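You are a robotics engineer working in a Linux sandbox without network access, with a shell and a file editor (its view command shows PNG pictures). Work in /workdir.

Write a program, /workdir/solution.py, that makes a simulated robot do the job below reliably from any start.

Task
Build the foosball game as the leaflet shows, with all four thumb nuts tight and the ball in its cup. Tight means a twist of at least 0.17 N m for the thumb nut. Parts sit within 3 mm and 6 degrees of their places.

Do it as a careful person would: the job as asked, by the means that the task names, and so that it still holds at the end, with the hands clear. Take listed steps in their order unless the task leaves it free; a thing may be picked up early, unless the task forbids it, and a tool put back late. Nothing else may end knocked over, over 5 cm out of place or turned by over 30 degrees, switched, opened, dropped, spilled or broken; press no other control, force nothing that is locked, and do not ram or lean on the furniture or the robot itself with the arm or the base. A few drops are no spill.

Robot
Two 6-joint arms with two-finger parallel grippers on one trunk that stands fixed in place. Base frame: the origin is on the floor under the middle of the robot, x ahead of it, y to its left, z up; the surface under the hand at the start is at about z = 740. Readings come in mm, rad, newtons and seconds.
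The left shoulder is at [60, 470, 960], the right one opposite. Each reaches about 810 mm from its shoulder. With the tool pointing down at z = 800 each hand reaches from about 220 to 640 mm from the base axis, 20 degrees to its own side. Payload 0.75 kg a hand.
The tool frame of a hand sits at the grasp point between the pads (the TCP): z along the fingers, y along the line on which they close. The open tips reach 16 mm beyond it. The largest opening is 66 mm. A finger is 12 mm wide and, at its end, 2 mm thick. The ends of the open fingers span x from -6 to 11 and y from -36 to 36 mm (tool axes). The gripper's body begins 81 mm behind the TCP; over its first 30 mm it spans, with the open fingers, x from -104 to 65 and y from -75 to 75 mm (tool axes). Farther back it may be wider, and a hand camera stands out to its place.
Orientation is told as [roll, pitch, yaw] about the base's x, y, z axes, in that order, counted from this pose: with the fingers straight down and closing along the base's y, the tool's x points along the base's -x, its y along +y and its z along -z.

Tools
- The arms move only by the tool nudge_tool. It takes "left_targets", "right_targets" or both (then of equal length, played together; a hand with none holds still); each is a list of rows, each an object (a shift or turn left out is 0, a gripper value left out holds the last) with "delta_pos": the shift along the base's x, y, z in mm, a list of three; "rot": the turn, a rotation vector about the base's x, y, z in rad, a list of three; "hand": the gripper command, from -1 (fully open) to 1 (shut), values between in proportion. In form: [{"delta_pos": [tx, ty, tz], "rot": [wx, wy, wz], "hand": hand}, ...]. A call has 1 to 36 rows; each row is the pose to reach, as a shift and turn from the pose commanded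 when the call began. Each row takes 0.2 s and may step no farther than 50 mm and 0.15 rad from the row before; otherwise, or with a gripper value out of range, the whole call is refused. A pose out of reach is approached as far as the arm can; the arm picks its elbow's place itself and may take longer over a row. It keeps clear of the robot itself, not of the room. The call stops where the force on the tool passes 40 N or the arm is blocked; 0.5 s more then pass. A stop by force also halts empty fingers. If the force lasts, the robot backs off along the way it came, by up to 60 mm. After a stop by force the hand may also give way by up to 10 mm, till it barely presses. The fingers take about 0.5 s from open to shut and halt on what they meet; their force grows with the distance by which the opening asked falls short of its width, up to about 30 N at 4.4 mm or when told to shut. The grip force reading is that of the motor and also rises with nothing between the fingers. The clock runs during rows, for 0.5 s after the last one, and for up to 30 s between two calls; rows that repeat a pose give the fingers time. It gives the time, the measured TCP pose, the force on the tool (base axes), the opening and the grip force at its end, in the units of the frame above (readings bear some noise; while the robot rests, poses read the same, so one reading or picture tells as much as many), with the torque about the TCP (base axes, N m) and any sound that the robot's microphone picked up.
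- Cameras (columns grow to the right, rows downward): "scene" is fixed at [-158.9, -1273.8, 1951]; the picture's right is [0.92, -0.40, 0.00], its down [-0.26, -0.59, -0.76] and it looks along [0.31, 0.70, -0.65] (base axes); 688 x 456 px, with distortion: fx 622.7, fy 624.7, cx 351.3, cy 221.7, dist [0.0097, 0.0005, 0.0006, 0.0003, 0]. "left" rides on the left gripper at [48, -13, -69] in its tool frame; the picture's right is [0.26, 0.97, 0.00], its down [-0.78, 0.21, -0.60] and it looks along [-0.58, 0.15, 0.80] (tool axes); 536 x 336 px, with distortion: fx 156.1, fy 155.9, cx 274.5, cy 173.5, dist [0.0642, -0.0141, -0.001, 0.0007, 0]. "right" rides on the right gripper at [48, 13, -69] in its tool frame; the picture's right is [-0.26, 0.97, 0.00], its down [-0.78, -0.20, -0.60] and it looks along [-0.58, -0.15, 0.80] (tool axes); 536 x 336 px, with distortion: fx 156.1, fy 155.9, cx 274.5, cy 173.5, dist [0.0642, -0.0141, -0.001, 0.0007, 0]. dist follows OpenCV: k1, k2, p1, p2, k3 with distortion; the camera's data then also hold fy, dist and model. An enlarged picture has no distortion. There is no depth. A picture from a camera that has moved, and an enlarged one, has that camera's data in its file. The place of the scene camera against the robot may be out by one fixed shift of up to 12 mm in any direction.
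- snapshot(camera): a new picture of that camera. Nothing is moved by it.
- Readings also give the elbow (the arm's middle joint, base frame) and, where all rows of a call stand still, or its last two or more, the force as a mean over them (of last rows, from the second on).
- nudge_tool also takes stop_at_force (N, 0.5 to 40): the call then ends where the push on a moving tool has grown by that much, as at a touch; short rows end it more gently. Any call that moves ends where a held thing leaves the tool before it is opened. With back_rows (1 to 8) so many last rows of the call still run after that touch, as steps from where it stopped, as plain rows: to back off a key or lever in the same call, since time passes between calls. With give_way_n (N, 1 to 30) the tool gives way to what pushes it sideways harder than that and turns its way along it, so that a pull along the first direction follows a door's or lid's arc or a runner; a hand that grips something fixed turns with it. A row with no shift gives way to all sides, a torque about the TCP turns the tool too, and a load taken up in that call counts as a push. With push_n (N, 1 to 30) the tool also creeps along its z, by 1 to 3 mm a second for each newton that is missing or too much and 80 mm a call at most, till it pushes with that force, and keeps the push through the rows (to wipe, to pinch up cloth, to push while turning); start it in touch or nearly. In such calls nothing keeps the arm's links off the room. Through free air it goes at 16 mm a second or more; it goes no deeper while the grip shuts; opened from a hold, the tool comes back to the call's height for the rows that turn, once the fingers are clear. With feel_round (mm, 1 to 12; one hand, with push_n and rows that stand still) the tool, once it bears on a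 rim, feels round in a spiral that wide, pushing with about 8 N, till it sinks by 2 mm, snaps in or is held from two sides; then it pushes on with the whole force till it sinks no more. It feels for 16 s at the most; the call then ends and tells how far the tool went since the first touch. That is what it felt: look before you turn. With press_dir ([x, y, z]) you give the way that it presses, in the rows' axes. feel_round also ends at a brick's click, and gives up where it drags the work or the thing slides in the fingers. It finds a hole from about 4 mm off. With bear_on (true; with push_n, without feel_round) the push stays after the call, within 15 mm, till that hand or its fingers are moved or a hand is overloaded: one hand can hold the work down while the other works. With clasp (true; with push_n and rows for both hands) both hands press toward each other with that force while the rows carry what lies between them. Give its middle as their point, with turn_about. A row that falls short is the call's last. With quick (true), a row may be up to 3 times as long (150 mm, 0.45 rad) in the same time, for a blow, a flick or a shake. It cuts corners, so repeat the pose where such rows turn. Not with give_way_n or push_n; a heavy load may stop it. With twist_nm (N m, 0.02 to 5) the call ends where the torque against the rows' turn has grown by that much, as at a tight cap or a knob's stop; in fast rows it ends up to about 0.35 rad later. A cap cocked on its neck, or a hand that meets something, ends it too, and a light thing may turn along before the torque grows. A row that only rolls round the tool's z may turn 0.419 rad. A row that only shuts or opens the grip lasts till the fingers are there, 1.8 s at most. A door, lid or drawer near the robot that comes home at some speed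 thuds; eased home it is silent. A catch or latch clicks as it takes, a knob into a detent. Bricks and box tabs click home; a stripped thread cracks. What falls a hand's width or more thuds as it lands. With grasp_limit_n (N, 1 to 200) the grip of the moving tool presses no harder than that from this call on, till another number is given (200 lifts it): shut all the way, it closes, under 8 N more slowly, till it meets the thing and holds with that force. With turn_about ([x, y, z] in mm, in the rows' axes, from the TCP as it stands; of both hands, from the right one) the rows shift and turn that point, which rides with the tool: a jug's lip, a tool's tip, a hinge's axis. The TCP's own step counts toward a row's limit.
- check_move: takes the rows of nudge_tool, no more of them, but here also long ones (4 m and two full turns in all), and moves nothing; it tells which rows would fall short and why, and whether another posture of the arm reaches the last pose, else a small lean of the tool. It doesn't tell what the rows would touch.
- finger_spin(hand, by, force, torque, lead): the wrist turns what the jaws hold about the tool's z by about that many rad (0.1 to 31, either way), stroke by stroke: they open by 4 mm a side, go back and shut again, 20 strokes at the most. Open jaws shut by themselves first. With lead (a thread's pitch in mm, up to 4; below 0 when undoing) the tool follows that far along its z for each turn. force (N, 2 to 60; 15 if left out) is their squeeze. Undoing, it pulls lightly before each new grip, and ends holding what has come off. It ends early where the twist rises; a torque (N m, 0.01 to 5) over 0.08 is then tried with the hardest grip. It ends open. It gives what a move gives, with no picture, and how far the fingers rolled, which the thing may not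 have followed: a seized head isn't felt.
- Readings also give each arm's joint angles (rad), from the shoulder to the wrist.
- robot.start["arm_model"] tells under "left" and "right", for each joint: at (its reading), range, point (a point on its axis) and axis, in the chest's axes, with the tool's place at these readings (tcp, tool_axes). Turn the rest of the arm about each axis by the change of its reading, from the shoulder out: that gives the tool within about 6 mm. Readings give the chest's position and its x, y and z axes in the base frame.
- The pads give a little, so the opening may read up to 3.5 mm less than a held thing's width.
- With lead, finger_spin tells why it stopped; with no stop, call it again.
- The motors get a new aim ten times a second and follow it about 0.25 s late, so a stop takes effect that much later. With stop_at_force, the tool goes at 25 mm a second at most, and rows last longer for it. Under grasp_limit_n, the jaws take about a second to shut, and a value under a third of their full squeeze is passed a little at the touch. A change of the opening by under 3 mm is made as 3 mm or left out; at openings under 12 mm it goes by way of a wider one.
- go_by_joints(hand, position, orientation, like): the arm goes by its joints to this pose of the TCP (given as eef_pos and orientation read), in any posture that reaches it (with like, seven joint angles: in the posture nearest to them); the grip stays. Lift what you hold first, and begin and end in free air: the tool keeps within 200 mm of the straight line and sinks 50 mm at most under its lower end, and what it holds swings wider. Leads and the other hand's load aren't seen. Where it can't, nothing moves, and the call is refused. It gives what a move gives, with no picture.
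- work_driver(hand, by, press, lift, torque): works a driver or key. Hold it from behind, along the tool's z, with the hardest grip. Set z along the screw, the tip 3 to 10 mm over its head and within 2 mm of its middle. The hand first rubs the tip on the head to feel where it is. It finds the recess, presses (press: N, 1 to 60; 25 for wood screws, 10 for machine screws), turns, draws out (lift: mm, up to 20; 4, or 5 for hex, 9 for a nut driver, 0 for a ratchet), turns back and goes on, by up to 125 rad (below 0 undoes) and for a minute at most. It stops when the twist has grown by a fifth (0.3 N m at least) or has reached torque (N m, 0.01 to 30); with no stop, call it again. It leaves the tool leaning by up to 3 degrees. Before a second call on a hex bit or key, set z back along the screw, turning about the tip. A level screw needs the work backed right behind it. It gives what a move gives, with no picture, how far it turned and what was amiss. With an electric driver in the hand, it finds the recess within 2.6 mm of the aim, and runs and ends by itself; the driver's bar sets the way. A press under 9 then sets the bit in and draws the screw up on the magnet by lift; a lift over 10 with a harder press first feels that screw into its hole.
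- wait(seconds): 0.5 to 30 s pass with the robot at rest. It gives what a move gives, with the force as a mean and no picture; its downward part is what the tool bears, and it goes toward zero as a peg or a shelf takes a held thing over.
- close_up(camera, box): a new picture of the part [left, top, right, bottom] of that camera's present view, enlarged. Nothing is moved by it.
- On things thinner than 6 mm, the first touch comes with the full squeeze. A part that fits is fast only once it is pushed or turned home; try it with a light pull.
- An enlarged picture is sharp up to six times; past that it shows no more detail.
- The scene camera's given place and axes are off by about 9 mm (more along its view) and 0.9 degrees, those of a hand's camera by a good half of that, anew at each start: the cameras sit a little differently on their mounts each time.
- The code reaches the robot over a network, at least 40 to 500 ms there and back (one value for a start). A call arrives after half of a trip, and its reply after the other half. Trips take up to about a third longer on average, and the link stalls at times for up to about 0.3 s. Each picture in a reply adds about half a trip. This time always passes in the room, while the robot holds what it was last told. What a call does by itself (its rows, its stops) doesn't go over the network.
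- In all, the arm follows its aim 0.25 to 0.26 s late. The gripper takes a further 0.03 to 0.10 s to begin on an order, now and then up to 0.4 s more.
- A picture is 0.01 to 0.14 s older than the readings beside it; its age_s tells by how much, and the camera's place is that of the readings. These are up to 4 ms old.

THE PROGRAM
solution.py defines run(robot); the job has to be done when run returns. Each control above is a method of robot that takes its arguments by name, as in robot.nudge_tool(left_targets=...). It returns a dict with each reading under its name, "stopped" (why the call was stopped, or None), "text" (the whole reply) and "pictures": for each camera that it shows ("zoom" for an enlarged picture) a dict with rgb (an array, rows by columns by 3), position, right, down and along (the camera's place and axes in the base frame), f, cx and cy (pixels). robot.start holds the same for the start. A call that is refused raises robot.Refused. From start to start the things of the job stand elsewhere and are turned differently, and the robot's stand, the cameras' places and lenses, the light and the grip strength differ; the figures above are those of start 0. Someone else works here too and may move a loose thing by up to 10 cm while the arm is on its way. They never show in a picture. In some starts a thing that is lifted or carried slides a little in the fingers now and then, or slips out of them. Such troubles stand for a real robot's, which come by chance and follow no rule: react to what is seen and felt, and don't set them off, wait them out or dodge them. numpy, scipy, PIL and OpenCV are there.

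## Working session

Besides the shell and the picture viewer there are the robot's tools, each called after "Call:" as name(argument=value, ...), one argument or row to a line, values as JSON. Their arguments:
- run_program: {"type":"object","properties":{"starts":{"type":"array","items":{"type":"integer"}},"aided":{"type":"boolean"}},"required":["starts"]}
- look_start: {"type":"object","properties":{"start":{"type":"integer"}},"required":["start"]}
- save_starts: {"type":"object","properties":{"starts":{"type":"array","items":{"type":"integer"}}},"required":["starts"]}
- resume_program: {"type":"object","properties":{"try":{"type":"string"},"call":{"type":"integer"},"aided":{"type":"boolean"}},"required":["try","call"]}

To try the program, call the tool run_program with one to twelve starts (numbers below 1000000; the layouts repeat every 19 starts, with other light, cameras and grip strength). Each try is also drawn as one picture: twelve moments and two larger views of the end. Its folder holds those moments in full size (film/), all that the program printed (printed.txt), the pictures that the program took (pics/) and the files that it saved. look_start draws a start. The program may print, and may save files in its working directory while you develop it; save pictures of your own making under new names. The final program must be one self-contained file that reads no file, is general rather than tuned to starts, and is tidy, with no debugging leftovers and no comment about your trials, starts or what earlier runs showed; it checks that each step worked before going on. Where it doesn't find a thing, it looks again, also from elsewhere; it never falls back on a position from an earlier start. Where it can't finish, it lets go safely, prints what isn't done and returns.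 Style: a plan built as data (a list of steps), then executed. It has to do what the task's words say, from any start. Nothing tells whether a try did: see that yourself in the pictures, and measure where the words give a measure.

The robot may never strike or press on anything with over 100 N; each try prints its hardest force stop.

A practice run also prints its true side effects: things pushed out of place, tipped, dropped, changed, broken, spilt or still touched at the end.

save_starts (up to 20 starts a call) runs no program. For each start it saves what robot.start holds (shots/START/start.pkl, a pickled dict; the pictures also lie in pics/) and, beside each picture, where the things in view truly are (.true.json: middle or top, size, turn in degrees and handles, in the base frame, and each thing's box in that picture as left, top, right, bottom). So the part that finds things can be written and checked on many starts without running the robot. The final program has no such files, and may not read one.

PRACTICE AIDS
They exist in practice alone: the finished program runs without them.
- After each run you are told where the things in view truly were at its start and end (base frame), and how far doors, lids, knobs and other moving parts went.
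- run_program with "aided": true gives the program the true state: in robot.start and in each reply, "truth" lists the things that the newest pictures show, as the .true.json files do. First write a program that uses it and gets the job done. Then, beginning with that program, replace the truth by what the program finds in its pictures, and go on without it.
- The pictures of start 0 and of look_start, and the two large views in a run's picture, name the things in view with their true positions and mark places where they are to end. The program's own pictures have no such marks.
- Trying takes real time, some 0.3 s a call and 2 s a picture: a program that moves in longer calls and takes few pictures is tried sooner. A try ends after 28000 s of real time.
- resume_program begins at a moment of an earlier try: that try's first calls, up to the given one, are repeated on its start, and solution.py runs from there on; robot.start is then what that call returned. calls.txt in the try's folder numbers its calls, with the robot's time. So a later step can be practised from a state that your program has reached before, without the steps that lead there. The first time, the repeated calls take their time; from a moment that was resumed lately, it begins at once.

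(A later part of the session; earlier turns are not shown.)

```bash
cd /workdir; cat src/g_kinematics.py src/h_arm.py src/i_calibration.py
```

```text
# ---------------------------------------------------------------- arm geometry

class Linkage:
    """The six joints of an arm: base, shoulder, elbow, forearm roll, wrist pitch, wrist roll."""

    def __init__(self, model, chest):
        points = np.array(model["point"], float)
        self.shoulder = points[1] + np.round(chest)
        self.upper, self.fore = norm(points[3] - points[1]), norm(points[5] - points[3])
        self.hand = norm(model["tcp"] - points[5])
        self.roll_limit, self.longest = model["range"][6][1] - 0.08, self.upper + self.fore - 9

    def wrist(self, tool):
        return tool[..., :3, 3] - self.hand * tool[..., :3, 2]

    def angles(self, tool):
        """Joint angles for one tool pose or an array of them, elbow up."""
        x, y, z = np.moveaxis(self.wrist(tool) - self.shoulder, -1, 0)
        base, rise = np.arctan2(y, x), np.arctan2(z, np.hypot(x, y))
        span = np.minimum(np.sqrt(x * x + y * y + z * z), self.upper + self.fore - 1e-3)
        excess = self.upper ** 2 - self.fore ** 2
        upper = rise + np.arccos(np.clip((span ** 2 + excess) / (2 * self.upper * span), -1, 1))
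        fore = rise - np.arccos(np.clip((span ** 2 - excess) / (2 * self.fore * span), -1, 1))
        side = np.stack([-np.sin(base), np.cos(base), 0 * base], -1)
        ahead = np.stack([np.cos(fore) * np.cos(base), np.cos(fore) * np.sin(base), np.sin(fore)], -1)
        fingers = tool[..., :3, 2]
        hinge = unit(np.cross(ahead, fingers))
        twist = np.arctan2((np.cross(side, hinge) * ahead).sum(-1), (side * hinge).sum(-1))
        pitch = np.arccos(np.clip((ahead * fingers).sum(-1), -1, 1))
        roll = np.arctan2((hinge * tool[..., :3, 0]).sum(-1), (hinge * tool[..., :3, 1]).sum(-1))
        return np.stack([base, -upper, upper - fore, twist, pitch, roll], -1)

    def room(self, angles):
        """How well these angles can be reached, roughly in mm to spare; below 0 they cannot."""
        span = np.sqrt(self.upper ** 2 + self.fore ** 2 + 2 * self.upper * self.fore * np.cos(angles[..., 2]))
        return np.minimum.reduce([self.longest - span, span - 170, (-0.19 - angles[..., 1]) * 150,
                                  (angles[..., 4] - 0.3) * 150, (2.1 - angles[..., 4]) * 150,
                                  (self.roll_limit - np.abs(angles[..., 5])) * 150,
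                                  (1.7 - np.abs(angles[..., 3])) * 150, (1.8 - np.abs(angles[..., 0])) * 150])

    def chain(self, angles):
        """The tool pose, and each joint's axis and a point on it."""
        rotation, point, axes, points = np.eye(3), self.shoulder.copy(), [], []
        for angle, axis, length in zip(angles, (EZ, EY, EY, EX, EY, EX), (0, self.upper, self.fore, 0, self.hand, 0)):
            axes.append(rotation @ axis)
            points.append(point)
            rotation = rotation @ turn(axis * angle)
            point = point + length * rotation[:, 0]
        return pose(point, rotation @ turn(EY * math.pi / 2)), np.array(axes), np.array(points)

    def tool(self, angles):
        return self.chain(angles)[0]

    def jacobian(self, angles):
        tool, axes, points = self.chain(angles)
        return np.vstack([axes.T, np.cross(axes, tool[:3, 3] - points).T])

    def sag(self, angles):
        """Gravity's torque on each joint, in kg m."""
        tool, axes, points = self.chain(angles)
        masses = ((0.8, 1, (points[1] + points[2]) / 2), (0.7, 2, (points[2] + points[4]) / 2),
                  (0.8, 5, tool[:3, 3] - 110 * tool[:3, 2] - 10 * tool[:3, 0]))
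        torque = np.zeros(6)
        for mass, last, centre in masses:
            torque[:last + 1] += mass * np.cross(centre - points, axes)[:last + 1, 2]
        return torque / 1000


# ---------------------------------------------------------------- an arm with its camera

OPEN = 66.0
MIRROR = np.diag([1.0, -1.0, 1.0, 1.0])
DEAD_BAND = np.array([0.12, 0.15, 0.13, 0.17, 0.22, 0.16]) * DEG
DROOP, DRAG = 1.5 * DEG, 0.9 * DEG
ROW_SHIFT, ROW_TURN, CALL_ROWS = 48.0, 0.145, 36
DIP = 7.0
WORKING_POSTURE = np.array([0.0, -0.5, 1.0, 0.0, 1.1, 0.0])
ERROR_SIZES = np.r_[[0.3 * DEG] * 3, [1.5] * 3, [2 * DEG] * 6, [1.0 * DEG] * 3, [0.8 * DEG] * 3, [6.0, 6.0, 9.0]]


class Trouble(Exception):
    """Something did not go as planned; the step may be tried again."""


class Arm:
    """Moves one hand in true coordinates.

    The readings are off by `errors`: a twist of the base, six joint offsets, the give of
    three joints under weight, and a twist of the camera on its mount.
    """

    def __init__(self, robot, side):
        self.robot, self.side, self.sign = robot, side, 1 if side == "left" else -1
        self.link = Linkage(robot.start["arm_model"][side], robot.start["chest position"])
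        self.lens = {key: value for key, value in robot.start["pictures"][side].items() if key != "rgb"}
        self.blank = View(robot.start["pictures"][side])
        self.errors, self.error_doubt = np.zeros(len(ERROR_SIZES)), np.diag(ERROR_SIZES ** 2)
        self.slack, self.tint = np.zeros(6), np.zeros(3)
        self.note(robot.start)
        self.aim = self.read.copy()
        self.given_mount = inverse(self.link.tool(self.read)) @ self.blank.pose

    def note(self, reply):
        side = self.side
        tool = pose(reply[f"{side}_eef_pos"], Rotation.from_euler("xyz", reply[f"{side}_orientation"]).as_matrix() @ DOWN)
        self.read = self.link.angles(tool) + self.slack
        self.opening, self.reply, self.just_read = float(reply[f"{side}_opening"]), reply, True
        return reply

    # From readings to true poses and back.

    @property
    def base(self):
        shoulder = pose(self.link.shoulder)
        return moved(shoulder, self.errors[:6]) @ inverse(shoulder)

    @property
    def mount(self):
        return moved(self.given_mount, self.errors[15:])

    def offsets(self, read):
        give = np.zeros(6)
        give[[1, 2, 4]] = self.errors[12:15] * self.link.sag(read)[[1, 2, 4]]
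        return self.errors[6:12] + give

    def tool_at(self, read):
        return self.base @ self.link.tool(read + self.offsets(read))

    @property
    def tool(self):
        return self.tool_at(self.read)

    def reading_for(self, tool):
        angles = self.link.angles(inverse(self.base) @ tool)
        return angles - self.offsets(angles - self.errors[6:12])

    def levers(self, read, point):
        """The twist that each error gives to something at this point that rides on the camera."""
        tool, axes, points = self.link.chain(read + self.offsets(read))
        base, tool = self.base, self.base @ tool

        def hinges(directions, through):
            return np.vstack([directions.T, np.cross(directions, point - through).T])

        def slides(directions):
            return np.vstack([np.zeros((3, 3)), directions.T])

        joints = hinges(axes @ base[:3, :3].T, apply(base, points))
        return np.hstack([hinges(np.eye(3), self.link.shoulder), slides(np.eye(3)), joints,
                          (joints * self.link.sag(read))[:, [1, 2, 4]],
                          hinges(tool[:3, :3].T, (tool @ self.mount)[:3, 3]), slides(tool[:3, :3].T)])

    def doubt(self, point):
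        """How far off something at this point may appear in the camera."""
        levers = self.levers(self.read, point)
        return levers @ self.error_doubt @ levers.T + spread(0.3, 1.2, about=self.tool[:3, 3] - point)

    # Pictures.

    def fingers(self, shape=FINGER_SHADOW):
        return [(shape, flip @ pose(EY * self.opening / 2)) for flip in (np.eye(4), MIRROR)]

    def look(self, points=None):
        """A view from the hand's camera, enlarged on these points."""
        if points is None:
            picture = self.robot.snapshot(camera=self.side)["pictures"][self.side]
        else:
            picture = self.robot.close_up(camera=self.side, box=self.frame(points))["pictures"]["zoom"]
        view = View(picture)
        read = self.link.angles(view.pose @ inverse(self.given_mount))
        if self.just_read:
            self.slack = self.slack + read - self.read
        self.read, self.just_read = read, False
        view.read, view.pose, view.tint = read, self.tool @ self.mount, self.tint
        view.fingers = [(shape, inverse(self.mount) @ place) for shape, place in self.fingers()]
        return view

    def frame(self, points):
        """The box of the camera's picture that holds these points."""
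        size = self.blank.size
        local = apply(inverse(self.tool @ self.mount), points)
        flat = np.clip(local[:, :2] / np.maximum(local[:, 2:], 15), -1.8, 1.8)
        squares = np.minimum((flat ** 2).sum(1, keepdims=True), 3)
        k1, k2 = np.asarray(self.lens.get("dist", (0, 0)))[:2]
        pixels = np.clip(flat * (1 + k1 * squares + k2 * squares ** 2) * self.blank.f + self.blank.centre, 0, size)
        low, high = pixels.min(0), pixels.max(0)
        half = size / 2 * np.clip(((high - low + 8) / size).max(), 1 / 6, 0.98)
        middle = np.clip((low + high) / 2, half, size - half)
        return [float(v) for v in (*(middle - half), *(middle + half))]

    # Moves.

    def lead(self, read, way):
        """How far the command has to run ahead of joints that move this way."""
        sag = self.link.sag(read)
        return way * (DEAD_BAND + DRAG * np.abs(sag)) - DROOP * sag

    def follow(self, path, opening=None, free=True, **options):
        """Leads the joints through these readings. In free air, what they miss corrects later commands."""
        track = np.vstack([self.read, path])
        ways = np.clip((track[1:] - track[np.maximum(np.arange(len(path)) - 2, 0)]) / (0.04 * DEG), -1, 1)
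        self.command([read + self.lead(read, way) for read, way in zip(path, ways)], opening, **options)
        if free:
            self.aim += np.where(np.abs(ways[-1]) == 1, 0.4, 0) * (self.read - path[-1])

    def command(self, aims, opening=None, **options):
        rows = []
        for before, after in zip([self.aim] + aims, aims):
            step = difference(self.link.tool(after), self.link.tool(before))
            count = int(max(norm(step[:3]) / ROW_TURN, norm(step[3:]) / ROW_SHIFT) * 1.03) + 1
            rows += [before + (after - before) * (k + 1) / count for k in range(count)]
        for first in range(0, len(rows), CALL_ROWS):
            chunk, origin = rows[first:first + CALL_ROWS], self.link.tool(self.aim)
            steps = [difference(self.link.tool(aim), origin) for aim in chunk]
            targets = [{"delta_pos": step[3:].tolist(), "rot": step[:3].tolist()} for step in steps]
            if opening is not None:
                targets[0]["hand"] = float(np.clip(1 - 2 * opening / OPEN, -1, 1))
            reply = self.note(self.robot.nudge_tool(**{f"{self.side}_targets": targets}, **options))
            self.aim = chunk[-1].copy()
            if reply["stopped"]:
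                self.aim = self.read.copy()
                raise Trouble(f"the {self.side} arm was stopped: {reply['stopped']}")

    def line(self, start, end, step=40.0):
        """Readings along a straight line between two tool poses."""
        twist = difference(end, start)
        count = int(max(norm(twist[3:]) / step, norm(twist[:3]) / min(0.13, step * 0.01))) + 1
        return [self.reading_for(moved(start, twist * (k + 1) / count)) for k in range(count)]

    def arc(self, start, end):
        """Readings along the way on which all joints turn evenly between two tool poses."""
        a, b = self.reading_for(start), self.reading_for(end)
        marks = [self.link.tool(a + (b - a) * share) for share in np.linspace(0, 1, 9)]
        steps = np.array([difference(p, q) for p, q in zip(marks[1:], marks)])
        count = int(8 * max(np.linalg.norm(steps[:, :3], axis=1).max() / 0.135,
                            np.linalg.norm(steps[:, 3:], axis=1).max() / 42)) + 1
        return [a + (b - a) * (k + 1) / count for k in range(count)]

    def glide(self, tool, step=40.0, **options):
        self.follow(self.line(self.tool, tool, step), **options)

    def grip(self, opening, **options):
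        self.command([self.aim], opening, **options)

    def sweep(self, tool, **options):
        self.follow(self.arc(self.tool, tool), **options)

    def relax(self):
        """Takes the strain out of the joints, so that the hand won't spring when it lets go."""
        self.command([self.read + self.lead(self.read, 0)])

    def slope(self, tool, way):
        """How the readings change for each mm that the hand goes this way from a pose."""
        return (self.reading_for(tool) - self.reading_for(shifted(tool, -5 * way))) / 5

    def dip(self, tool, way=-EZ):
        """Backs off and comes to a pose along `way`, with every joint from the same side each time.

        Friction then repeats itself, so what one dip misses corrects the next.
        """
        goal, slope = self.reading_for(tool), self.slope(tool, way)
        side = np.where(slope > -0.01 * DEG, 1.0, -1.0)
        slant = side * np.maximum(np.abs(slope), 0.045 * DEG)
        back = DIP + (self.tool[:3, 3] - tool[:3, 3]) @ way
        stages = [(read, -side * (np.abs(slope) > 0.01 * DEG))
                  for read in self.line(self.tool, shifted(self.tool, -way * back), 8) * int(back > 0)]
        stages += [(goal - slant * DIP, -side)] * 2 + [(goal - slant * left, side) for left in (4.5, 2.5, 0.9, 0)]
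        self.command([read + self.lead(read, ways) for read, ways in stages])
        self.aim += 0.7 * np.clip(self.read - goal, -0.5 * DEG, 0.5 * DEG)

    def sink(self, depth, way=-EZ, step=1.7):
        """Goes on after a dip, or with a negative depth comes back, without looking at the readings."""
        origin = self.link.tool(self.aim)
        way = way @ self.base[:3, :3]
        depths = np.linspace(0, depth, math.ceil(abs(depth) / step) + 1)[1:]
        self.command([self.link.angles(shifted(origin, way * d)) for d in depths])

    def haul(self, tool):
        """Drags something to a pose in a few stages, each of which makes up for what the joints gave before."""
        start = self.tool
        for share in (0.5, 1, 1, 1):
            missing = self.reading_for(between(start, tool, share)) - self.read
            self.command([self.aim + missing * k / 3 for k in (1, 2, 3)])
            if norm(self.tool[:3, 3] - tool[:3, 3]) < 3:
                break

    def roll(self, angle, step, sink=0.0, **options):
        """Turns the wrist alone, in rows of `step`, while the hand sinks a little."""
        origin, count, targets = self.link.tool(self.aim), math.ceil(abs(angle) / step), []
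        for share in np.arange(1, count + 1) / count:
            end = shifted(origin @ flat_pose(0, 0, 0, angle * share), -EZ * sink * share)
            change = difference(end, origin)
            targets.append({"delta_pos": change[3:].tolist(), "rot": change[:3].tolist()})
        reply = self.note(self.robot.nudge_tool(**{f"{self.side}_targets": targets}, **options))
        self.aim = self.read.copy() if reply["stopped"] else self.link.angles(end)
        return reply

    # Reach.

    def room(self, tools):
        """How well one pose or an array of them can be reached, roughly in mm to spare."""
        return self.link.room(self.link.angles(inverse(self.base) @ tools) - self.offsets(WORKING_POSTURE))

    def within_reach(self, tool, pull=0.0):
        """The pose, drawn toward the shoulder by `pull` and as much more as its reach needs."""
        inward = unit((self.link.shoulder - self.link.wrist(tool)) * [1, 1, 0])
        while norm(self.link.wrist(shifted(tool, inward * pull)) - self.link.shoulder) > self.link.longest and pull < 400:
            pull += 2
        return shifted(tool, inward * pull)


# ---------------------------------------------------------------- where the hands truly are

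STANCES = ((0, 0, 0, 300), (-75, 15, -25, 300), (-150, 0, 20, 250), (0, 30, 0, 330), (75, 15, 25, 300), (150, 0, -20, 250))


def tint_of(view, cabinet):
    """How much the cabinet's colours in a view differ from the usual ones."""
    pixels = grid(np.arange(4, view.size[0] - 4, 6), np.arange(4, view.size[1] - 4, 6))
    _, shown, normal, owner = cast([(CABINET, cabinet)] + view.blockers(), view.eye, view.rays(pixels))
    gaps = view.sample(pixels[None])[0] - LOOKS[shown]
    tops = [(owner == 0) & (normal[:, 2] > 0.7) & (shown == MATERIAL[name]) for name in ("pitch", "wood")]
    return np.mean([np.median(gaps[top], axis=0) if top.any() else np.zeros(3) for top in tops], axis=0)


class Calibration:
    """Finds both arms' errors from sightings of the resting cabinet and of the hands' own fingers."""

    def __init__(self, arms, cabinet):
        self.arms, self.cabinet, self.sightings = arms, cabinet, []
        self.tints = {arm: [] for arm in arms}

    def add(self, arm, view, found, fingers=False):
        offset = arm.tool[:3, 3] - found.pose[:3, 3]
        floor = spread(0.3, 0.3) if fingers else spread(0.1, 0.4, about=offset)
        weight = np.linalg.inv(np.linalg.inv(found.information + np.eye(6) * 1e-6) + floor)
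        self.sightings.append((arm, view.read, inverse(view.pose) @ found.pose, weight, fingers))
        for _ in range(3):
            self.improve()

    def improve(self):
        size = len(ERROR_SIZES)
        prior = np.r_[np.tile(ERROR_SIZES, 2), 1.0, 200.0, 200.0] ** -2
        normal, pull = np.diag(prior), -prior * np.r_[self.arms[0].errors, self.arms[1].errors, 0, 0, 0]
        for arm, read, seen, weight, fingers in self.sightings:
            tool = arm.tool_at(read)
            place = tool @ arm.mount @ seen
            levers, slopes = arm.levers(read, place[:3, 3]), np.zeros((6, len(prior)))
            if fingers:
                levers[:, :15] = 0
            else:
                slopes[2:5, -3:] = -np.eye(3)
            first = size * self.arms.index(arm)
            slopes[:, first:first + size] = levers
            miss = difference(tool if fingers else self.cabinet, place)
            trusted = slopes.T @ weight / (1 + miss @ weight @ miss / 40)
            normal, pull = normal + trusted @ slopes, pull + trusted @ miss
        doubt = np.linalg.inv(normal)
        change = doubt @ pull
        for index, arm in enumerate(self.arms):
            part = slice(size * index, size * index + size)
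            arm.errors, arm.error_doubt = arm.errors + change[part], doubt[part, part]
        self.cabinet = moved(self.cabinet, np.r_[0, 0, change[-3:], 0])
        self.cabinet_doubt = np.zeros((6, 6))
        self.cabinet_doubt[2:5, 2:5] = doubt[-3:, -3:]

    def sight_cabinet(self, arm, extra=0.0):
        view = arm.look(apply(self.cabinet, CABINET.corners))
        doubt = 2 * arm.doubt(self.cabinet[:3, 3]) + extra + (self.cabinet_doubt if self.sightings else 0)
        found = fit([view], CABINET, self.cabinet, doubt)
        record("cabinet", view, [(CABINET, found.pose)], share=found.share)
        if found.share > 0.5 and found.count > 60:
            self.add(arm, view, found)
            self.tints[arm].append(tint_of(view, found.pose))
            arm.tint = np.median(self.tints[arm], axis=0)
        return found

    def sight_fingers(self, arm):
        halves = [apply(place, FINGER.corners) for _, place in arm.fingers()]
        pair = Shape([hull("finger", corners) for corners in halves])
        tips = np.vstack(halves)
        view = arm.look(apply(arm.tool, tips * [1, 1.15, 0] + EZ * np.where(tips[:, 2:] > 0, 30, -12)))
        view.fingers = []
        levers = arm.levers(arm.read, arm.tool[:3, 3])[:, 15:]
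        found = fit([view], pair, arm.tool, 2 * levers @ arm.error_doubt[15:, 15:] @ levers.T + spread(0.3, 0.7))
        record("fingers", view, [(pair, found.pose)], share=found.share)
        if found.share > 0.35:
            self.add(arm, view, found, fingers=True)
        return found

    def stance(self, arm, roll, lean, side, distance):
        """A pose from which the camera faces the cabinet; it leans farther where the reach demands."""
        target = apply(self.cabinet, EZ * 50)
        target = target + 50 * unit((arm.link.shoulder - target) * [1, 1, 0])
        x, y, _ = target - arm.link.shoulder
        ahead = arm.mount[:3, 3] + distance * unit([-0.32, 0.05 * arm.sign, 0.95])
        for tilt in range(lean, 62, 4):
            rotation = turn(EZ * math.atan2(y, x)) @ turn(EX * side * DEG) @ turn(-EY * tilt * DEG) @ turn(EZ * roll * DEG) @ DOWN
            tool = pose(target - rotation @ ahead, rotation)
            if arm.room(tool) > 15:
                return tool
        return None

    def measure(self, arm):
        """Looks at the cabinet from several stances, then at the fingers; tells whether that was enough."""
        before = len(self.sightings)
        for tool in filter(lambda t: t is not None, (self.stance(arm, *stance) for stance in STANCES)):
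            arm.sweep(tool)
            self.sight_cabinet(arm, 0.0 if self.sightings else spread((0, 0, 3), (15, 15, 0)))
        for opening in (OPEN, 25.0):
            arm.grip(opening)
            self.sight_fingers(arm)
        arm.grip(OPEN)
        fingers = [sighting[-1] for sighting in self.sightings[before:]]
        return any(fingers) and fingers.count(False) >= 4
```

```bash
cd /workdir; cat src/j_table.py src/k_legs.py src/l_station.py
```

```text
# ---------------------------------------------------------------- what stands where

CELL, MAP_ORIGIN, MAP_SIZE = 2.0, np.array([60.0, -800.0]), np.array([480, 800])
MARGINS = (0, 2, 4, 8, 16)
STAND_FRONT, STAND_TOP = 175.0, 825.0


@functools.lru_cache(maxsize=80)
def stamp(shape, packed_pose):
    """The cells of the map under a body, and its heights there."""
    place = np.frombuffer(packed_pose).reshape(4, 4)
    corners = (apply(place, shape.corners)[:, :2] - MAP_ORIGIN) / CELL
    low = np.clip(corners.min(0).astype(int), 0, MAP_SIZE - 1)
    high = np.clip(corners.max(0).astype(int) + 2, low + 1, MAP_SIZE)
    heights = from_above(shape, place, grid(*map(np.arange, low, high)) * CELL + MAP_ORIGIN)[0]
    return tuple(map(slice, low, high)), heights.reshape(high - low).astype(np.float32)


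class Relief:
    """The height of the highest thing over each spot; in further layers, within the MARGINS of it."""

    def __init__(self, bodies, edge=(0.0, 0.0)):
        heights = np.full(MAP_SIZE, TABLE, np.float32)
        xs, ys = (low + CELL * np.arange(size) for low, size in zip(MAP_ORIGIN, MAP_SIZE))
        heights[xs[:, None] < edge[0] + edge[1] * ys] = 0
        heights[xs < STAND_FRONT] = STAND_TOP
        for shape, place in bodies:
            cells, tops = stamp(shape, place.tobytes())
            heights[cells] = np.maximum(heights[cells], tops)
        discs = (cv2.getStructuringElement(cv2.MORPH_ELLIPSE, (2 * int(margin / CELL) + 1,) * 2) for margin in MARGINS)
        self.layers = [cv2.dilate(heights, disc) for disc in discs]

    def under(self, points, margin=0):
        x, y = np.moveaxis(np.clip((points[..., :2] - MAP_ORIGIN) / CELL + 0.5, 0, MAP_SIZE - 1).astype(int), -1, 0)
        return self.layers[MARGINS.index(margin)][x, y]

    def gap(self, points, margin=0):
        """How high the lowest of each set of points is over what lies under it."""
        return (points[..., 2] - self.under(points, margin)).min(-1)


class Table:
    """All that is known to be on the table, and its near edge: x at y = 0, and its slope."""

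    def __init__(self, cabinet):
        self.cabinet, self.edge = Thing(FRAME, cabinet), (STAND_FRONT, 0.0)
        self.fixtures, self.loose, self.seated = [], [], {}

    @property
    def assembly(self):
        return [self.cabinet, *self.seated.values()]

    def bodies(self, *without):
        return [thing.body for thing in self.assembly + self.fixtures + self.loose if thing not in without]

    def relief(self, *without):
        return Relief(self.bodies(*without), self.edge)

    def inside(self):
        """The loose things that lie in or on the cabinet."""
        local = inverse(self.cabinet.pose)
        return [t for t in self.loose if (np.abs(apply(local, t.middle) - (0, 0, 100)) < (147, 85, 75)).all()]

    def move_cabinet(self, place):
        change = place @ inverse(self.cabinet.pose)
        for thing in self.assembly + self.inside():
            thing.pose = change @ thing.pose


# ---------------------------------------------------------------- the gripper's bulk

def finger_points():
    """Points on both shut fingers, tips first."""
    points = []
    for z in (16, 12, 7, 0, -8, -18, -30, -44, -60, -76):
        share = min((16 - z) / 60, 1)
        xs = np.linspace(-2.5 - 20 * share, 8 + 14 * share, 3 + int(3 * share))
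        points += [(x, s * (0.1 + y), z) for x in xs for y in (4.7 * share, 1.7 + 23.3 * share) for s in SIDES]
    return np.array(points)


FINGER_POINTS, TIP_POINTS = finger_points(), 12
BODY_POINTS = np.vstack([
    grid(np.linspace(-25, 25, 4), np.linspace(-75, 75, 10), [-75]), grid((38, 52, 66), (-36, -12, 12, 36), (-65, -92)),
    grid(np.linspace(-110, -50, 5), (-25, 0, 25), [-89]), grid([-110], (-25, 0, 25), (-112, -135)),
    grid((-40, 0, 40), (-40, 0, 40), (-135, -180, -230))])
PAD = np.array([2.7, 0.0, 16.0])


def carried(tools, points):
    """Points in the tool's frame (one set, or a set for each), at each of these tool poses."""
    return points @ np.swapaxes(tools[..., :3, :3], -1, -2) + tools[..., None, :3, 3]


def opened(openings):
    return FINGER_POINTS + np.sign(FINGER_POINTS * EY) * np.asarray(openings, float)[..., None, None] / 2


def snags(relief, tools, openings):
    """What it costs that the gripper comes near other things at these poses; inf where it would strike them."""
    fingers = carried(tools, opened(openings))
    cost = sum(price * (relief.gap(fingers, margin) < 0.3) for margin, price in ((0, 8), (2, 1.8), (4, 0.6), (8, 0.25)))
    strikes = (relief.gap(fingers[:, :TIP_POINTS]) < 0.3) | (relief.gap(fingers) < -14)
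    return np.where(strikes | (relief.gap(carried(tools, BODY_POINTS), 8) < 2), np.inf, cost)


def route(arm, goal, relief, load=np.zeros((0, 3))):
    """Readings along a way to a tool pose: straight up, across no higher than needed, and straight down."""
    start, bulk = arm.tool, np.vstack([opened(OPEN)[::3], opened(0)[:TIP_POINTS], BODY_POINTS, load])

    def column(tool, level, pull):
        heights = np.linspace(0, max(0.0, level - tool[2, 3]), int(max(0.0, level - tool[2, 3]) / 25) + 2)
        return [arm.within_reach(shifted(tool, EZ * h), pull * (h == heights[-1])) for h in heights[1:]]

    for pull, rise in itertools.product((0, 90), range(0, 260, 25)):
        level = min(start[2, 3], goal[2, 3]) + rise
        up, down = column(start, level, pull), column(goal, level, pull)
        across = arm.arc(up[-1], down[-1])
        tools = [up[-1]] + [arm.tool_at(read) for read in across]
        tools = np.array(tools + [between(a, b, 0.5) for a, b in zip(tools, tools[1:])])
        if relief.gap(carried(tools, bulk), 16).min() > 16:
            return [arm.reading_for(tool) for tool in up] + across + [arm.reading_for(tool) for tool in down[-2::-1] + [goal]]
    raise Trouble(f"there is no free way for the {arm.side} arm")


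def viewpoint(arm, points, distance, directions, relief, bodies=()):
    """The best tool pose from which the camera sees these points along one of the directions, or None.

    Earlier directions are preferred. The fingers hide the lower part of the picture.
    """
    target, best = points.mean(0), (np.inf, None)
    for rank, direction in enumerate(unit(directions)):
        eye = target - distance * direction
        rays = unit(points - eye)
        hidden = (cast(bodies, eye, rays)[0] < np.linalg.norm(points - eye, axis=1) - 25).mean()
        cameras = pose(eye, swing(EZ, direction)) @ spins(24) @ pose(rotation=turn(-EX * 30 * DEG))
        tools = cameras @ inverse(arm.mount)
        x, y, z = np.moveaxis(rays @ cameras[:, :3, :3], -1, 0)
        missed = ((np.abs(x) > 1.6 * z) | (y < -1.07 * z) | (y > -0.2 * z)).mean(1)
        swung = np.abs(arm.link.angles(tools)[:, 5] - arm.read[5])
        costs = 0.1 * rank + 3 * missed + 3 * hidden + 0.02 * swung
        bulk = carried(tools, np.vstack([opened(OPEN), BODY_POINTS]))
        costs[(arm.room(tools) < 4) | (relief.gap(bulk, 16) < 20)] = np.inf
        if costs.min() < best[0]:
            best = costs.min(), tools[costs.argmin()]
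    return best[1]


# ---------------------------------------------------------------- choosing grasps

STEEPEST, STEEPEST_RIGHTING = 37 * DEG, 46 * DEG
RELAY_COST = 3.0


class Grasps:
    """Tool poses in a thing's frame, with the width between the fingers and a cost for each."""

    def __init__(self, tools, widths, costs):
        self.tools, self.widths, self.costs = np.array(tools), np.array(widths, float), np.array(costs, float)


@functools.lru_cache(maxsize=None)
def grasps_of(kind):
    rows = []
    for (point, line, width, cost), side, angle in itertools.product(kind.grips, SIDES, range(0, 360, 9)):
        upright = -unit(EZ - line * line[2]) if abs(line[2]) < 0.999 else EY
        fingers = turn(line * angle * DEG) @ upright
        rotation = np.column_stack([np.cross(side * line, fingers), side * line, fingers])
        if (kind.rests @ fingers).min() > -math.cos(STEEPEST_RIGHTING) and kind is not BALL:
            continue
        for beyond, extra in ((8.0, 0.0), (4.5, 0.3)):
            tool = pose(point - rotation @ (PAD - EZ * beyond), rotation)
            points = apply(tool, np.vstack([opened(width + 3), BODY_POINTS]))
            if kind.shape.clearance(points, 2).min() > 0.5:
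                rows.append((tool, width, cost + extra))
    return Grasps(*zip(*rows))


class Ends:
    """For each grasp, the best of some poses of a thing: its cost, the pose, and the opening to use there."""

    def __init__(self, arm, grasps, poses, costs, relief, wanted=True, steepest=STEEPEST):
        upright = -np.einsum("pk,gk->pg", poses[:, 2, :3], grasps.tools[:, :3, 2])
        place, grasp = np.nonzero((upright > math.cos(steepest)) & wanted)
        tools = poses[place] @ grasps.tools[grasp]
        cost = np.broadcast_to(costs, len(poses))[place] + 0.8 * (np.arccos(upright[place, grasp].clip(0, 1)) / (25 * DEG)) ** 2
        if arm:
            room = np.minimum(arm.room(tools), arm.room(pose(EZ * 30) @ tools) + 3)
            cost = np.where(room > 0, cost + np.maximum(0, 1 - room / 14), np.inf)
        keep = np.isfinite(cost)
        place, grasp, tools, cost = place[keep], grasp[keep], tools[keep], cost[keep]
        openings = np.minimum(grasps.widths[grasp] + [[11.0], [5.0]], OPEN)
        near = np.array([snags(relief, tools, openings[0]), snags(relief, tools, openings[1]) + 0.7])
        cost, opening = cost + near.min(0), np.choose(near.argmin(0), openings)
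        self.all = grasp, tools, cost
        order = np.argsort(-cost)
        self.cost, self.opening = np.full(len(grasps.tools), np.inf), np.zeros(len(grasps.tools))
        self.pose = np.zeros_like(grasps.tools)
        self.cost[grasp[order]], self.opening[grasp[order]], self.pose[grasp[order]] = cost[order], opening[order], poses[place[order]]

    @property
    def possible(self):
        return np.isfinite(self.cost)


class Leg:
    """One arm takes a thing with one grasp and puts it down: in its seat if `last`, else on the way."""

    def __init__(self, arm, thing, pick, drop, last, extra=0.0):
        grasps = grasps_of(thing.kind)
        costs = grasps.costs + pick.cost + drop.cost
        k = costs.argmin()
        self.arm, self.thing, self.last, self.cost = arm, thing, last, costs[k] + extra
        self.grasp, self.width = grasps.tools[k], grasps.widths[k]
        self.start, self.end, self.openings = pick.pose[k], drop.pose[k], (pick.opening[k], drop.opening[k])


def seatings(kind, place):
    """The poses in which a thing may go into its seat, and their costs."""
    poses = (place @ kind.twins[:, None] @ kind.rolls).reshape(-1, 4, 4)
    return poses, 6 * (1 - poses[:, 2, 2])


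@functools.lru_cache(maxsize=None)
def footprint(kind, rest):
    """Points under a resting thing: where it needs support, and where it needs room."""
    corners = apply(kind.resting(kind.rests[rest]), kind.shape.corners)[:, :2]
    low, high = corners.min(0), corners.max(0)
    middle, half = (low + high) / 2, (high - low) / 2
    return [np.pad(grid(*(np.linspace(m - h, m + h, int(h / 3) + 2) for m, h in zip(middle, size))), ((0, 0), (0, 1)))
            for size in (0.75 * half, half + 4)]


def spots(kind, rest, relief, preference, count):
    """Level places with room for a thing, the most preferred first, as poses of the support and costs."""
    places = grid(np.arange(200, 720, 7.0), np.arange(-560, 561, 7.0))
    chance = np.random.default_rng(0)
    places = places[np.argsort(preference(places) + chance.uniform(0, 45, len(places)))[:6000]]
    frames = spins(24)[chance.integers(24, size=len(places))]
    frames[:, :2, 3] = places
    support, room = (carried(frames, points) for points in footprint(kind, rest))
    level, around = relief.under(support), relief.under(room, 2)
    frames[:, 2, 3] = level.max(1)
    good = (np.ptp(level, axis=1) < 1.5) & (around.max(1) < level.max(1) + 1.5) & (around.min(1) > TABLE - 5)
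    good &= np.isin(np.rint((level.max(1) - TABLE) / 10), (0, 1, 3, 9))
    narrow = np.ptp(around, axis=1) > 3
    return list(zip(frames[good], 2.5 * narrow[good]))[:count]


def leanings(kind, rest, righting):
    """Poses in which a thing may be let go so that it comes to this rest, and their costs."""
    tilts = [np.zeros(3)] + [s * axis * angle * DEG for s in SIDES for axis in (EX, EY) for angle in (12, 24)] * righting
    poses = np.array([kind.resting(turn(tilt) @ kind.rests[rest]) for tilt in tilts])
    return (kind.twins[:, None] @ poses).reshape(-1, 4, 4), np.tile([norm(tilt) / (8 * DEG) for tilt in tilts], len(kind.twins))


def plan_leg(arms, thing, seat, relief, avoid=(), relays=True):
    """The cheapest next leg that brings a thing to its seat (a pose), or nearer to it; or None.

    Grasps like those in `avoid` have failed before.
    """
    kind, grasps = thing.kind, grasps_of(thing.kind)
    righting = bool(thing.pose[2, 2] < 0.8)
    steepest = STEEPEST_RIGHTING if righting else STEEPEST
    picks = {arm: Ends(arm, grasps, thing.pose @ kind.twins, 0.0, relief, steepest=steepest) for arm in arms}
    for pick, failed in itertools.product(picks.values(), avoid):
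        pick.cost += 2.0 * (np.abs(pick.pose @ grasps.tools - failed)[:, :3] < (0.3, 0.3, 0.3, 8)).all((1, 2))
    drops = {arm: Ends(arm, grasps, *seatings(kind, seat), relief) for arm in arms}
    legs = [Leg(arm, thing, picks[arm], drops[arm], True) for arm in arms]
    pairs = itertools.product((a for a in arms if picks[a].possible.any()), (a for a in arms if drops[a].possible.any()))
    for (first, second), rest in itertools.product(pairs, range(len(kind.rests))):
        if not relays or min(leg.cost for leg in legs) < RELAY_COST + 1.5:
            break
        if rest and kind.rests[rest][2] < thing.pose[2, 2] + 0.5:
            continue

        def preference(places):
            stretch = sum(np.maximum(np.linalg.norm(places - arm.link.shoulder[:2], axis=1) - 530, 0) for arm in (first, second))
            return stretch + 0.1 * np.linalg.norm(places - thing.middle[:2], axis=1)

        poses, costs = leanings(kind, rest, righting)
        for spot, narrow in spots(kind, rest, relief, preference, 25 if righting else 70):
            drop = Ends(first, grasps, spot @ poses, costs, relief, picks[first].possible, steepest)
            if drop.possible.any():
                again = Ends(second, grasps, spot @ kind.resting(kind.rests[rest]) @ kind.twins, 0.0, relief, drops[second].possible)
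                onward = min(Leg(second, thing, again, drops[second], True).cost, 10 + 3 * rest if righting else np.inf)
                legs.append(Leg(first, thing, picks[first], drop, False, RELAY_COST + narrow + onward))
    best = min(legs, key=lambda leg: leg.cost)
    return best if np.isfinite(best.cost) else None


# ---------------------------------------------------------------- where the cabinet should stand
#
# The arms don't reach every seat where the cabinet first stands, so a hand draws it by a stud or pin.
# A station is the cabinet's centre, as a complex number, and its yaw.

TOW_STEP, TOW_REACH, TOW_RADIUS = 15.0, 655.0, 150.0
NUT_GRIP = 17.5


def flat(points):
    return points[..., 0] + 1j * points[..., 1]


def station_of(place):
    return np.array([flat(place[:3, 3])]), np.array([yaw_of(place)])


def towed(centres, yaws, pins, shifts):
    """The stations after pins are drawn by small shifts: the cabinet trails behind them on its feet."""
    levers = pins * np.exp(1j * yaws)
    turned = yaws + (levers.conjugate() * shifts).imag / (TOW_RADIUS ** 2 + np.abs(levers) ** 2)
    return centres + levers + shifts - pins * np.exp(1j * turned), turned


@functools.lru_cache(maxsize=None)
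def ways_into(step):
    """The grasps, tool poses in the cabinet's frame and costs with which a step's thing can be seated."""
    frame = flat_pose(500, 0, TABLE)
    there = [(s.kind.shape, frame @ s.seat) for s in PLAN if s.stage <= step.stage and s is not step]
    grasps = grasps_of(step.kind)
    grasp, tools, costs = Ends(None, grasps, *seatings(step.kind, frame @ step.release), Relief([(CABINET, frame)] + there)).all
    good = np.isfinite(costs)
    return grasp[good], inverse(frame) @ tools[good], (costs + grasps.costs[grasp])[good]


class Need:
    """What one piece of work costs at each station. Its options are (arm, wrists in the cabinet's frame, costs)."""

    def __init__(self, options):
        self.options = []
        for arm, wrists, costs in options:
            order = np.argsort(costs)
            kept = order[np.unique(np.rint(wrists[order, :2] / 22), axis=0, return_index=True)[1]]
            kept = kept[costs[kept] < costs.min() + 7]
            self.options.append((arm.link, wrists[kept], costs[kept]))

    @classmethod
    def to_seat(cls, step, arms, table):
        grasp, tools, costs = ways_into(step)
        kind, options = step.kind, []
        relay = np.full(len(grasps_of(kind).tools), RELAY_COST + (2 if kind.shape.reach < 100 else 7))
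        scenes = [(thing.pose @ kind.twins, table.relief(thing)) for thing in table.loose if thing.kind is kind]
        for arm in arms:
            picks = np.min([relay] + [Ends(arm, grasps_of(kind), poses, 0.0, relief).cost for poses, relief in scenes], axis=0)
            options.append((arm, arm.link.wrist(tools) + EZ * 27, costs + picks[grasp]))
        return cls(options)

    @classmethod
    def to_tighten(cls, step, arms):
        return cls([(arm, step.seat[None, :3, 3] + EZ * (NUT_GRIP + arm.link.hand), np.zeros(1)) for arm in arms])

    def cost(self, centres, yaws):
        best = np.full(len(centres), np.inf)
        for link, wrists, costs in self.options:
            across = np.abs(centres[:, None] + np.exp(1j * yaws)[:, None] * flat(wrists) - flat(link.shoulder))
            spare = link.longest - np.hypot(across, TABLE + wrists[:, 2] - link.shoulder[2])
            best = np.minimum(best, (costs + np.interp(spare, (-400, -3, 3, 18), (100, 25, 1.2, 0))).min(1))
        return best


class Hazards:
    """What it costs that the cabinet, with its rods, comes near other things or near the table's edge."""

    SIDE = np.r_[np.linspace(-147, 147, 25) + 85j, 147 + 1j * np.linspace(-85, 85, 14), 174 + 1j * np.linspace(-33, 33, 6),
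                 160 + 33j, 160 - 33j]
    FOOT = np.array([147 + 85j, 122 + 85j, 147 + 60j, 122 + 60j])
    OUTLINES = ((5, np.r_[FOOT, -FOOT, FOOT.conj(), -FOOT.conj()]), (13, np.r_[SIDE, -SIDE]), (50, np.array([-10, 10]) - 112j),
                (63, flat(grid((-105, 35), (-160, -140, -120))) * np.array([[1], [-1]])))

    def __init__(self, table):
        heights = table.relief(*table.assembly, *table.loose).layers[0]
        parts = Relief([thing.body for thing in table.loose if thing not in table.inside()]).layers[MARGINS.index(16)]
        heights[parts > Relief([]).layers[MARGINS.index(16)]] = np.inf
        self.edge, self.maps = table.edge, []
        for level, _ in self.OUTLINES:
            clear = (heights < TABLE + level).astype(np.uint8)
            outside, inside = (CELL * cv2.distanceTransform(mask, cv2.DIST_L2, 5) for mask in (clear, 1 - clear))
            self.maps.append(5 * np.exp(-outside / 4) + inside)

    def cost(self, centres, yaws):
        turns, worst = np.exp(1j * yaws)[:, None], []
        for (_, outline), prices in zip(self.OUTLINES, self.maps):
            cells = (centres[:, None] + turns * outline.ravel() - flat(MAP_ORIGIN)) / CELL + (0.5 + 0.5j)
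            worst.append(prices[cells.real.astype(int).clip(0, MAP_SIZE[0] - 1), cells.imag.astype(int).clip(0, MAP_SIZE[1] - 1)].max(1))
        feet = centres[:, None] + turns * flat(block((-134.5, -72.5), (134.5, 72.5)))
        inset = (feet.real - self.edge[0] - self.edge[1] * feet.imag).min(1)
        return np.max(worst, axis=0) + np.interp(inset, (-100, 0, 8, 20), (200, 5, 0.6, 0))


def plan_tow(table, arms, needs, pulls=0, held=None):
    """The first pull (pin, shift) of the best series of pulls, or None if the cabinet best stays.

    The first of the needs has to be met; for the others it could be moved again.
    The more `pulls` have been made, the more another has to gain. `held` is a pin in the hand.
    """
    def burden(centres, yaws):
        later = [np.interp(need.cost(centres, yaws), (0, 7, 25, 100), (0, 7, 8, 16)) for need in needs[1:]]
        return 2 * needs[0].cost(centres, yaws) + sum(later) + 2 * hazards.cost(centres, yaws)

    hazards = Hazards(table)
    tops = apply(table.cabinet.pose, PINS)
    free = np.nonzero(table.relief().under(tops) < tops[:, 2] + 1)[0]
    moves = [(pin, TOW_STEP * np.exp(1j * heading * DEG)) for pin in free for heading in range(0, 360, 30)]
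    centres, yaws = station_of(table.cabinet.pose)
    spent, firsts, seen = np.array([0.1 * pulls if pulls else 3.0]), None, {}
    best = burden(centres, yaws)[0] - 0.3, None
    for _ in range(10 if moves else 0):
        pins, shifts = (np.tile(column, len(centres)) for column in zip(*moves))
        centres, yaws, spent = (np.repeat(v, len(moves)) for v in (centres, yaws, spent))
        spent = spent + (1.0 if firsts is not None else 1.0 * (pins != held))
        begin, reached = centres + flat(PINS[pins]) * np.exp(1j * yaws), []
        for count in range(1, 7):
            centres, yaws = towed(centres, yaws, flat(PINS[pins]), shifts)
            stretch = np.min([np.maximum(np.abs(begin - flat(arm.link.shoulder)),
                                         np.abs(begin + count * shifts - flat(arm.link.shoulder))) for arm in arms], axis=0)
            spent = spent + 0.1 + hazards.cost(centres, yaws) + np.where(stretch > TOW_REACH, 1e3, 0)
            first = np.c_[pins, count * shifts] if firsts is None else np.repeat(firsts, len(moves), 0)
            reached.append((centres, yaws, spent, first))
        centres, yaws, spent, firsts = map(np.concatenate, zip(*reached))
        cells = np.rint(np.c_[centres.real / 9, centres.imag / 9, yaws / (4 * DEG)]) @ (1, 1e3, 1e6)
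        order = np.argsort(spent)
        order = order[spent[order] < min(best[0], 1e3)]
        kept = np.array([k for k in order[np.unique(cells[order], return_index=True)[1]] if spent[k] < seen.get(cells[k], 1e3)], int)
        if not len(kept):
            break
        seen.update(zip(cells[kept], spent[kept]))
        totals = spent[kept] + burden(centres[kept], yaws[kept])
        kept = kept[np.argsort(totals)[:120]]
        centres, yaws, spent, firsts = centres[kept], yaws[kept], spent[kept], firsts[kept]
        if totals.min() < best[0]:
            best = totals.min(), (int(firsts[0, 0].real), firsts[0, 1])
            record("tow", None, total=best[0], spent=spent[0], goal=(centres[0], yaws[0]))
    return best[1]
```

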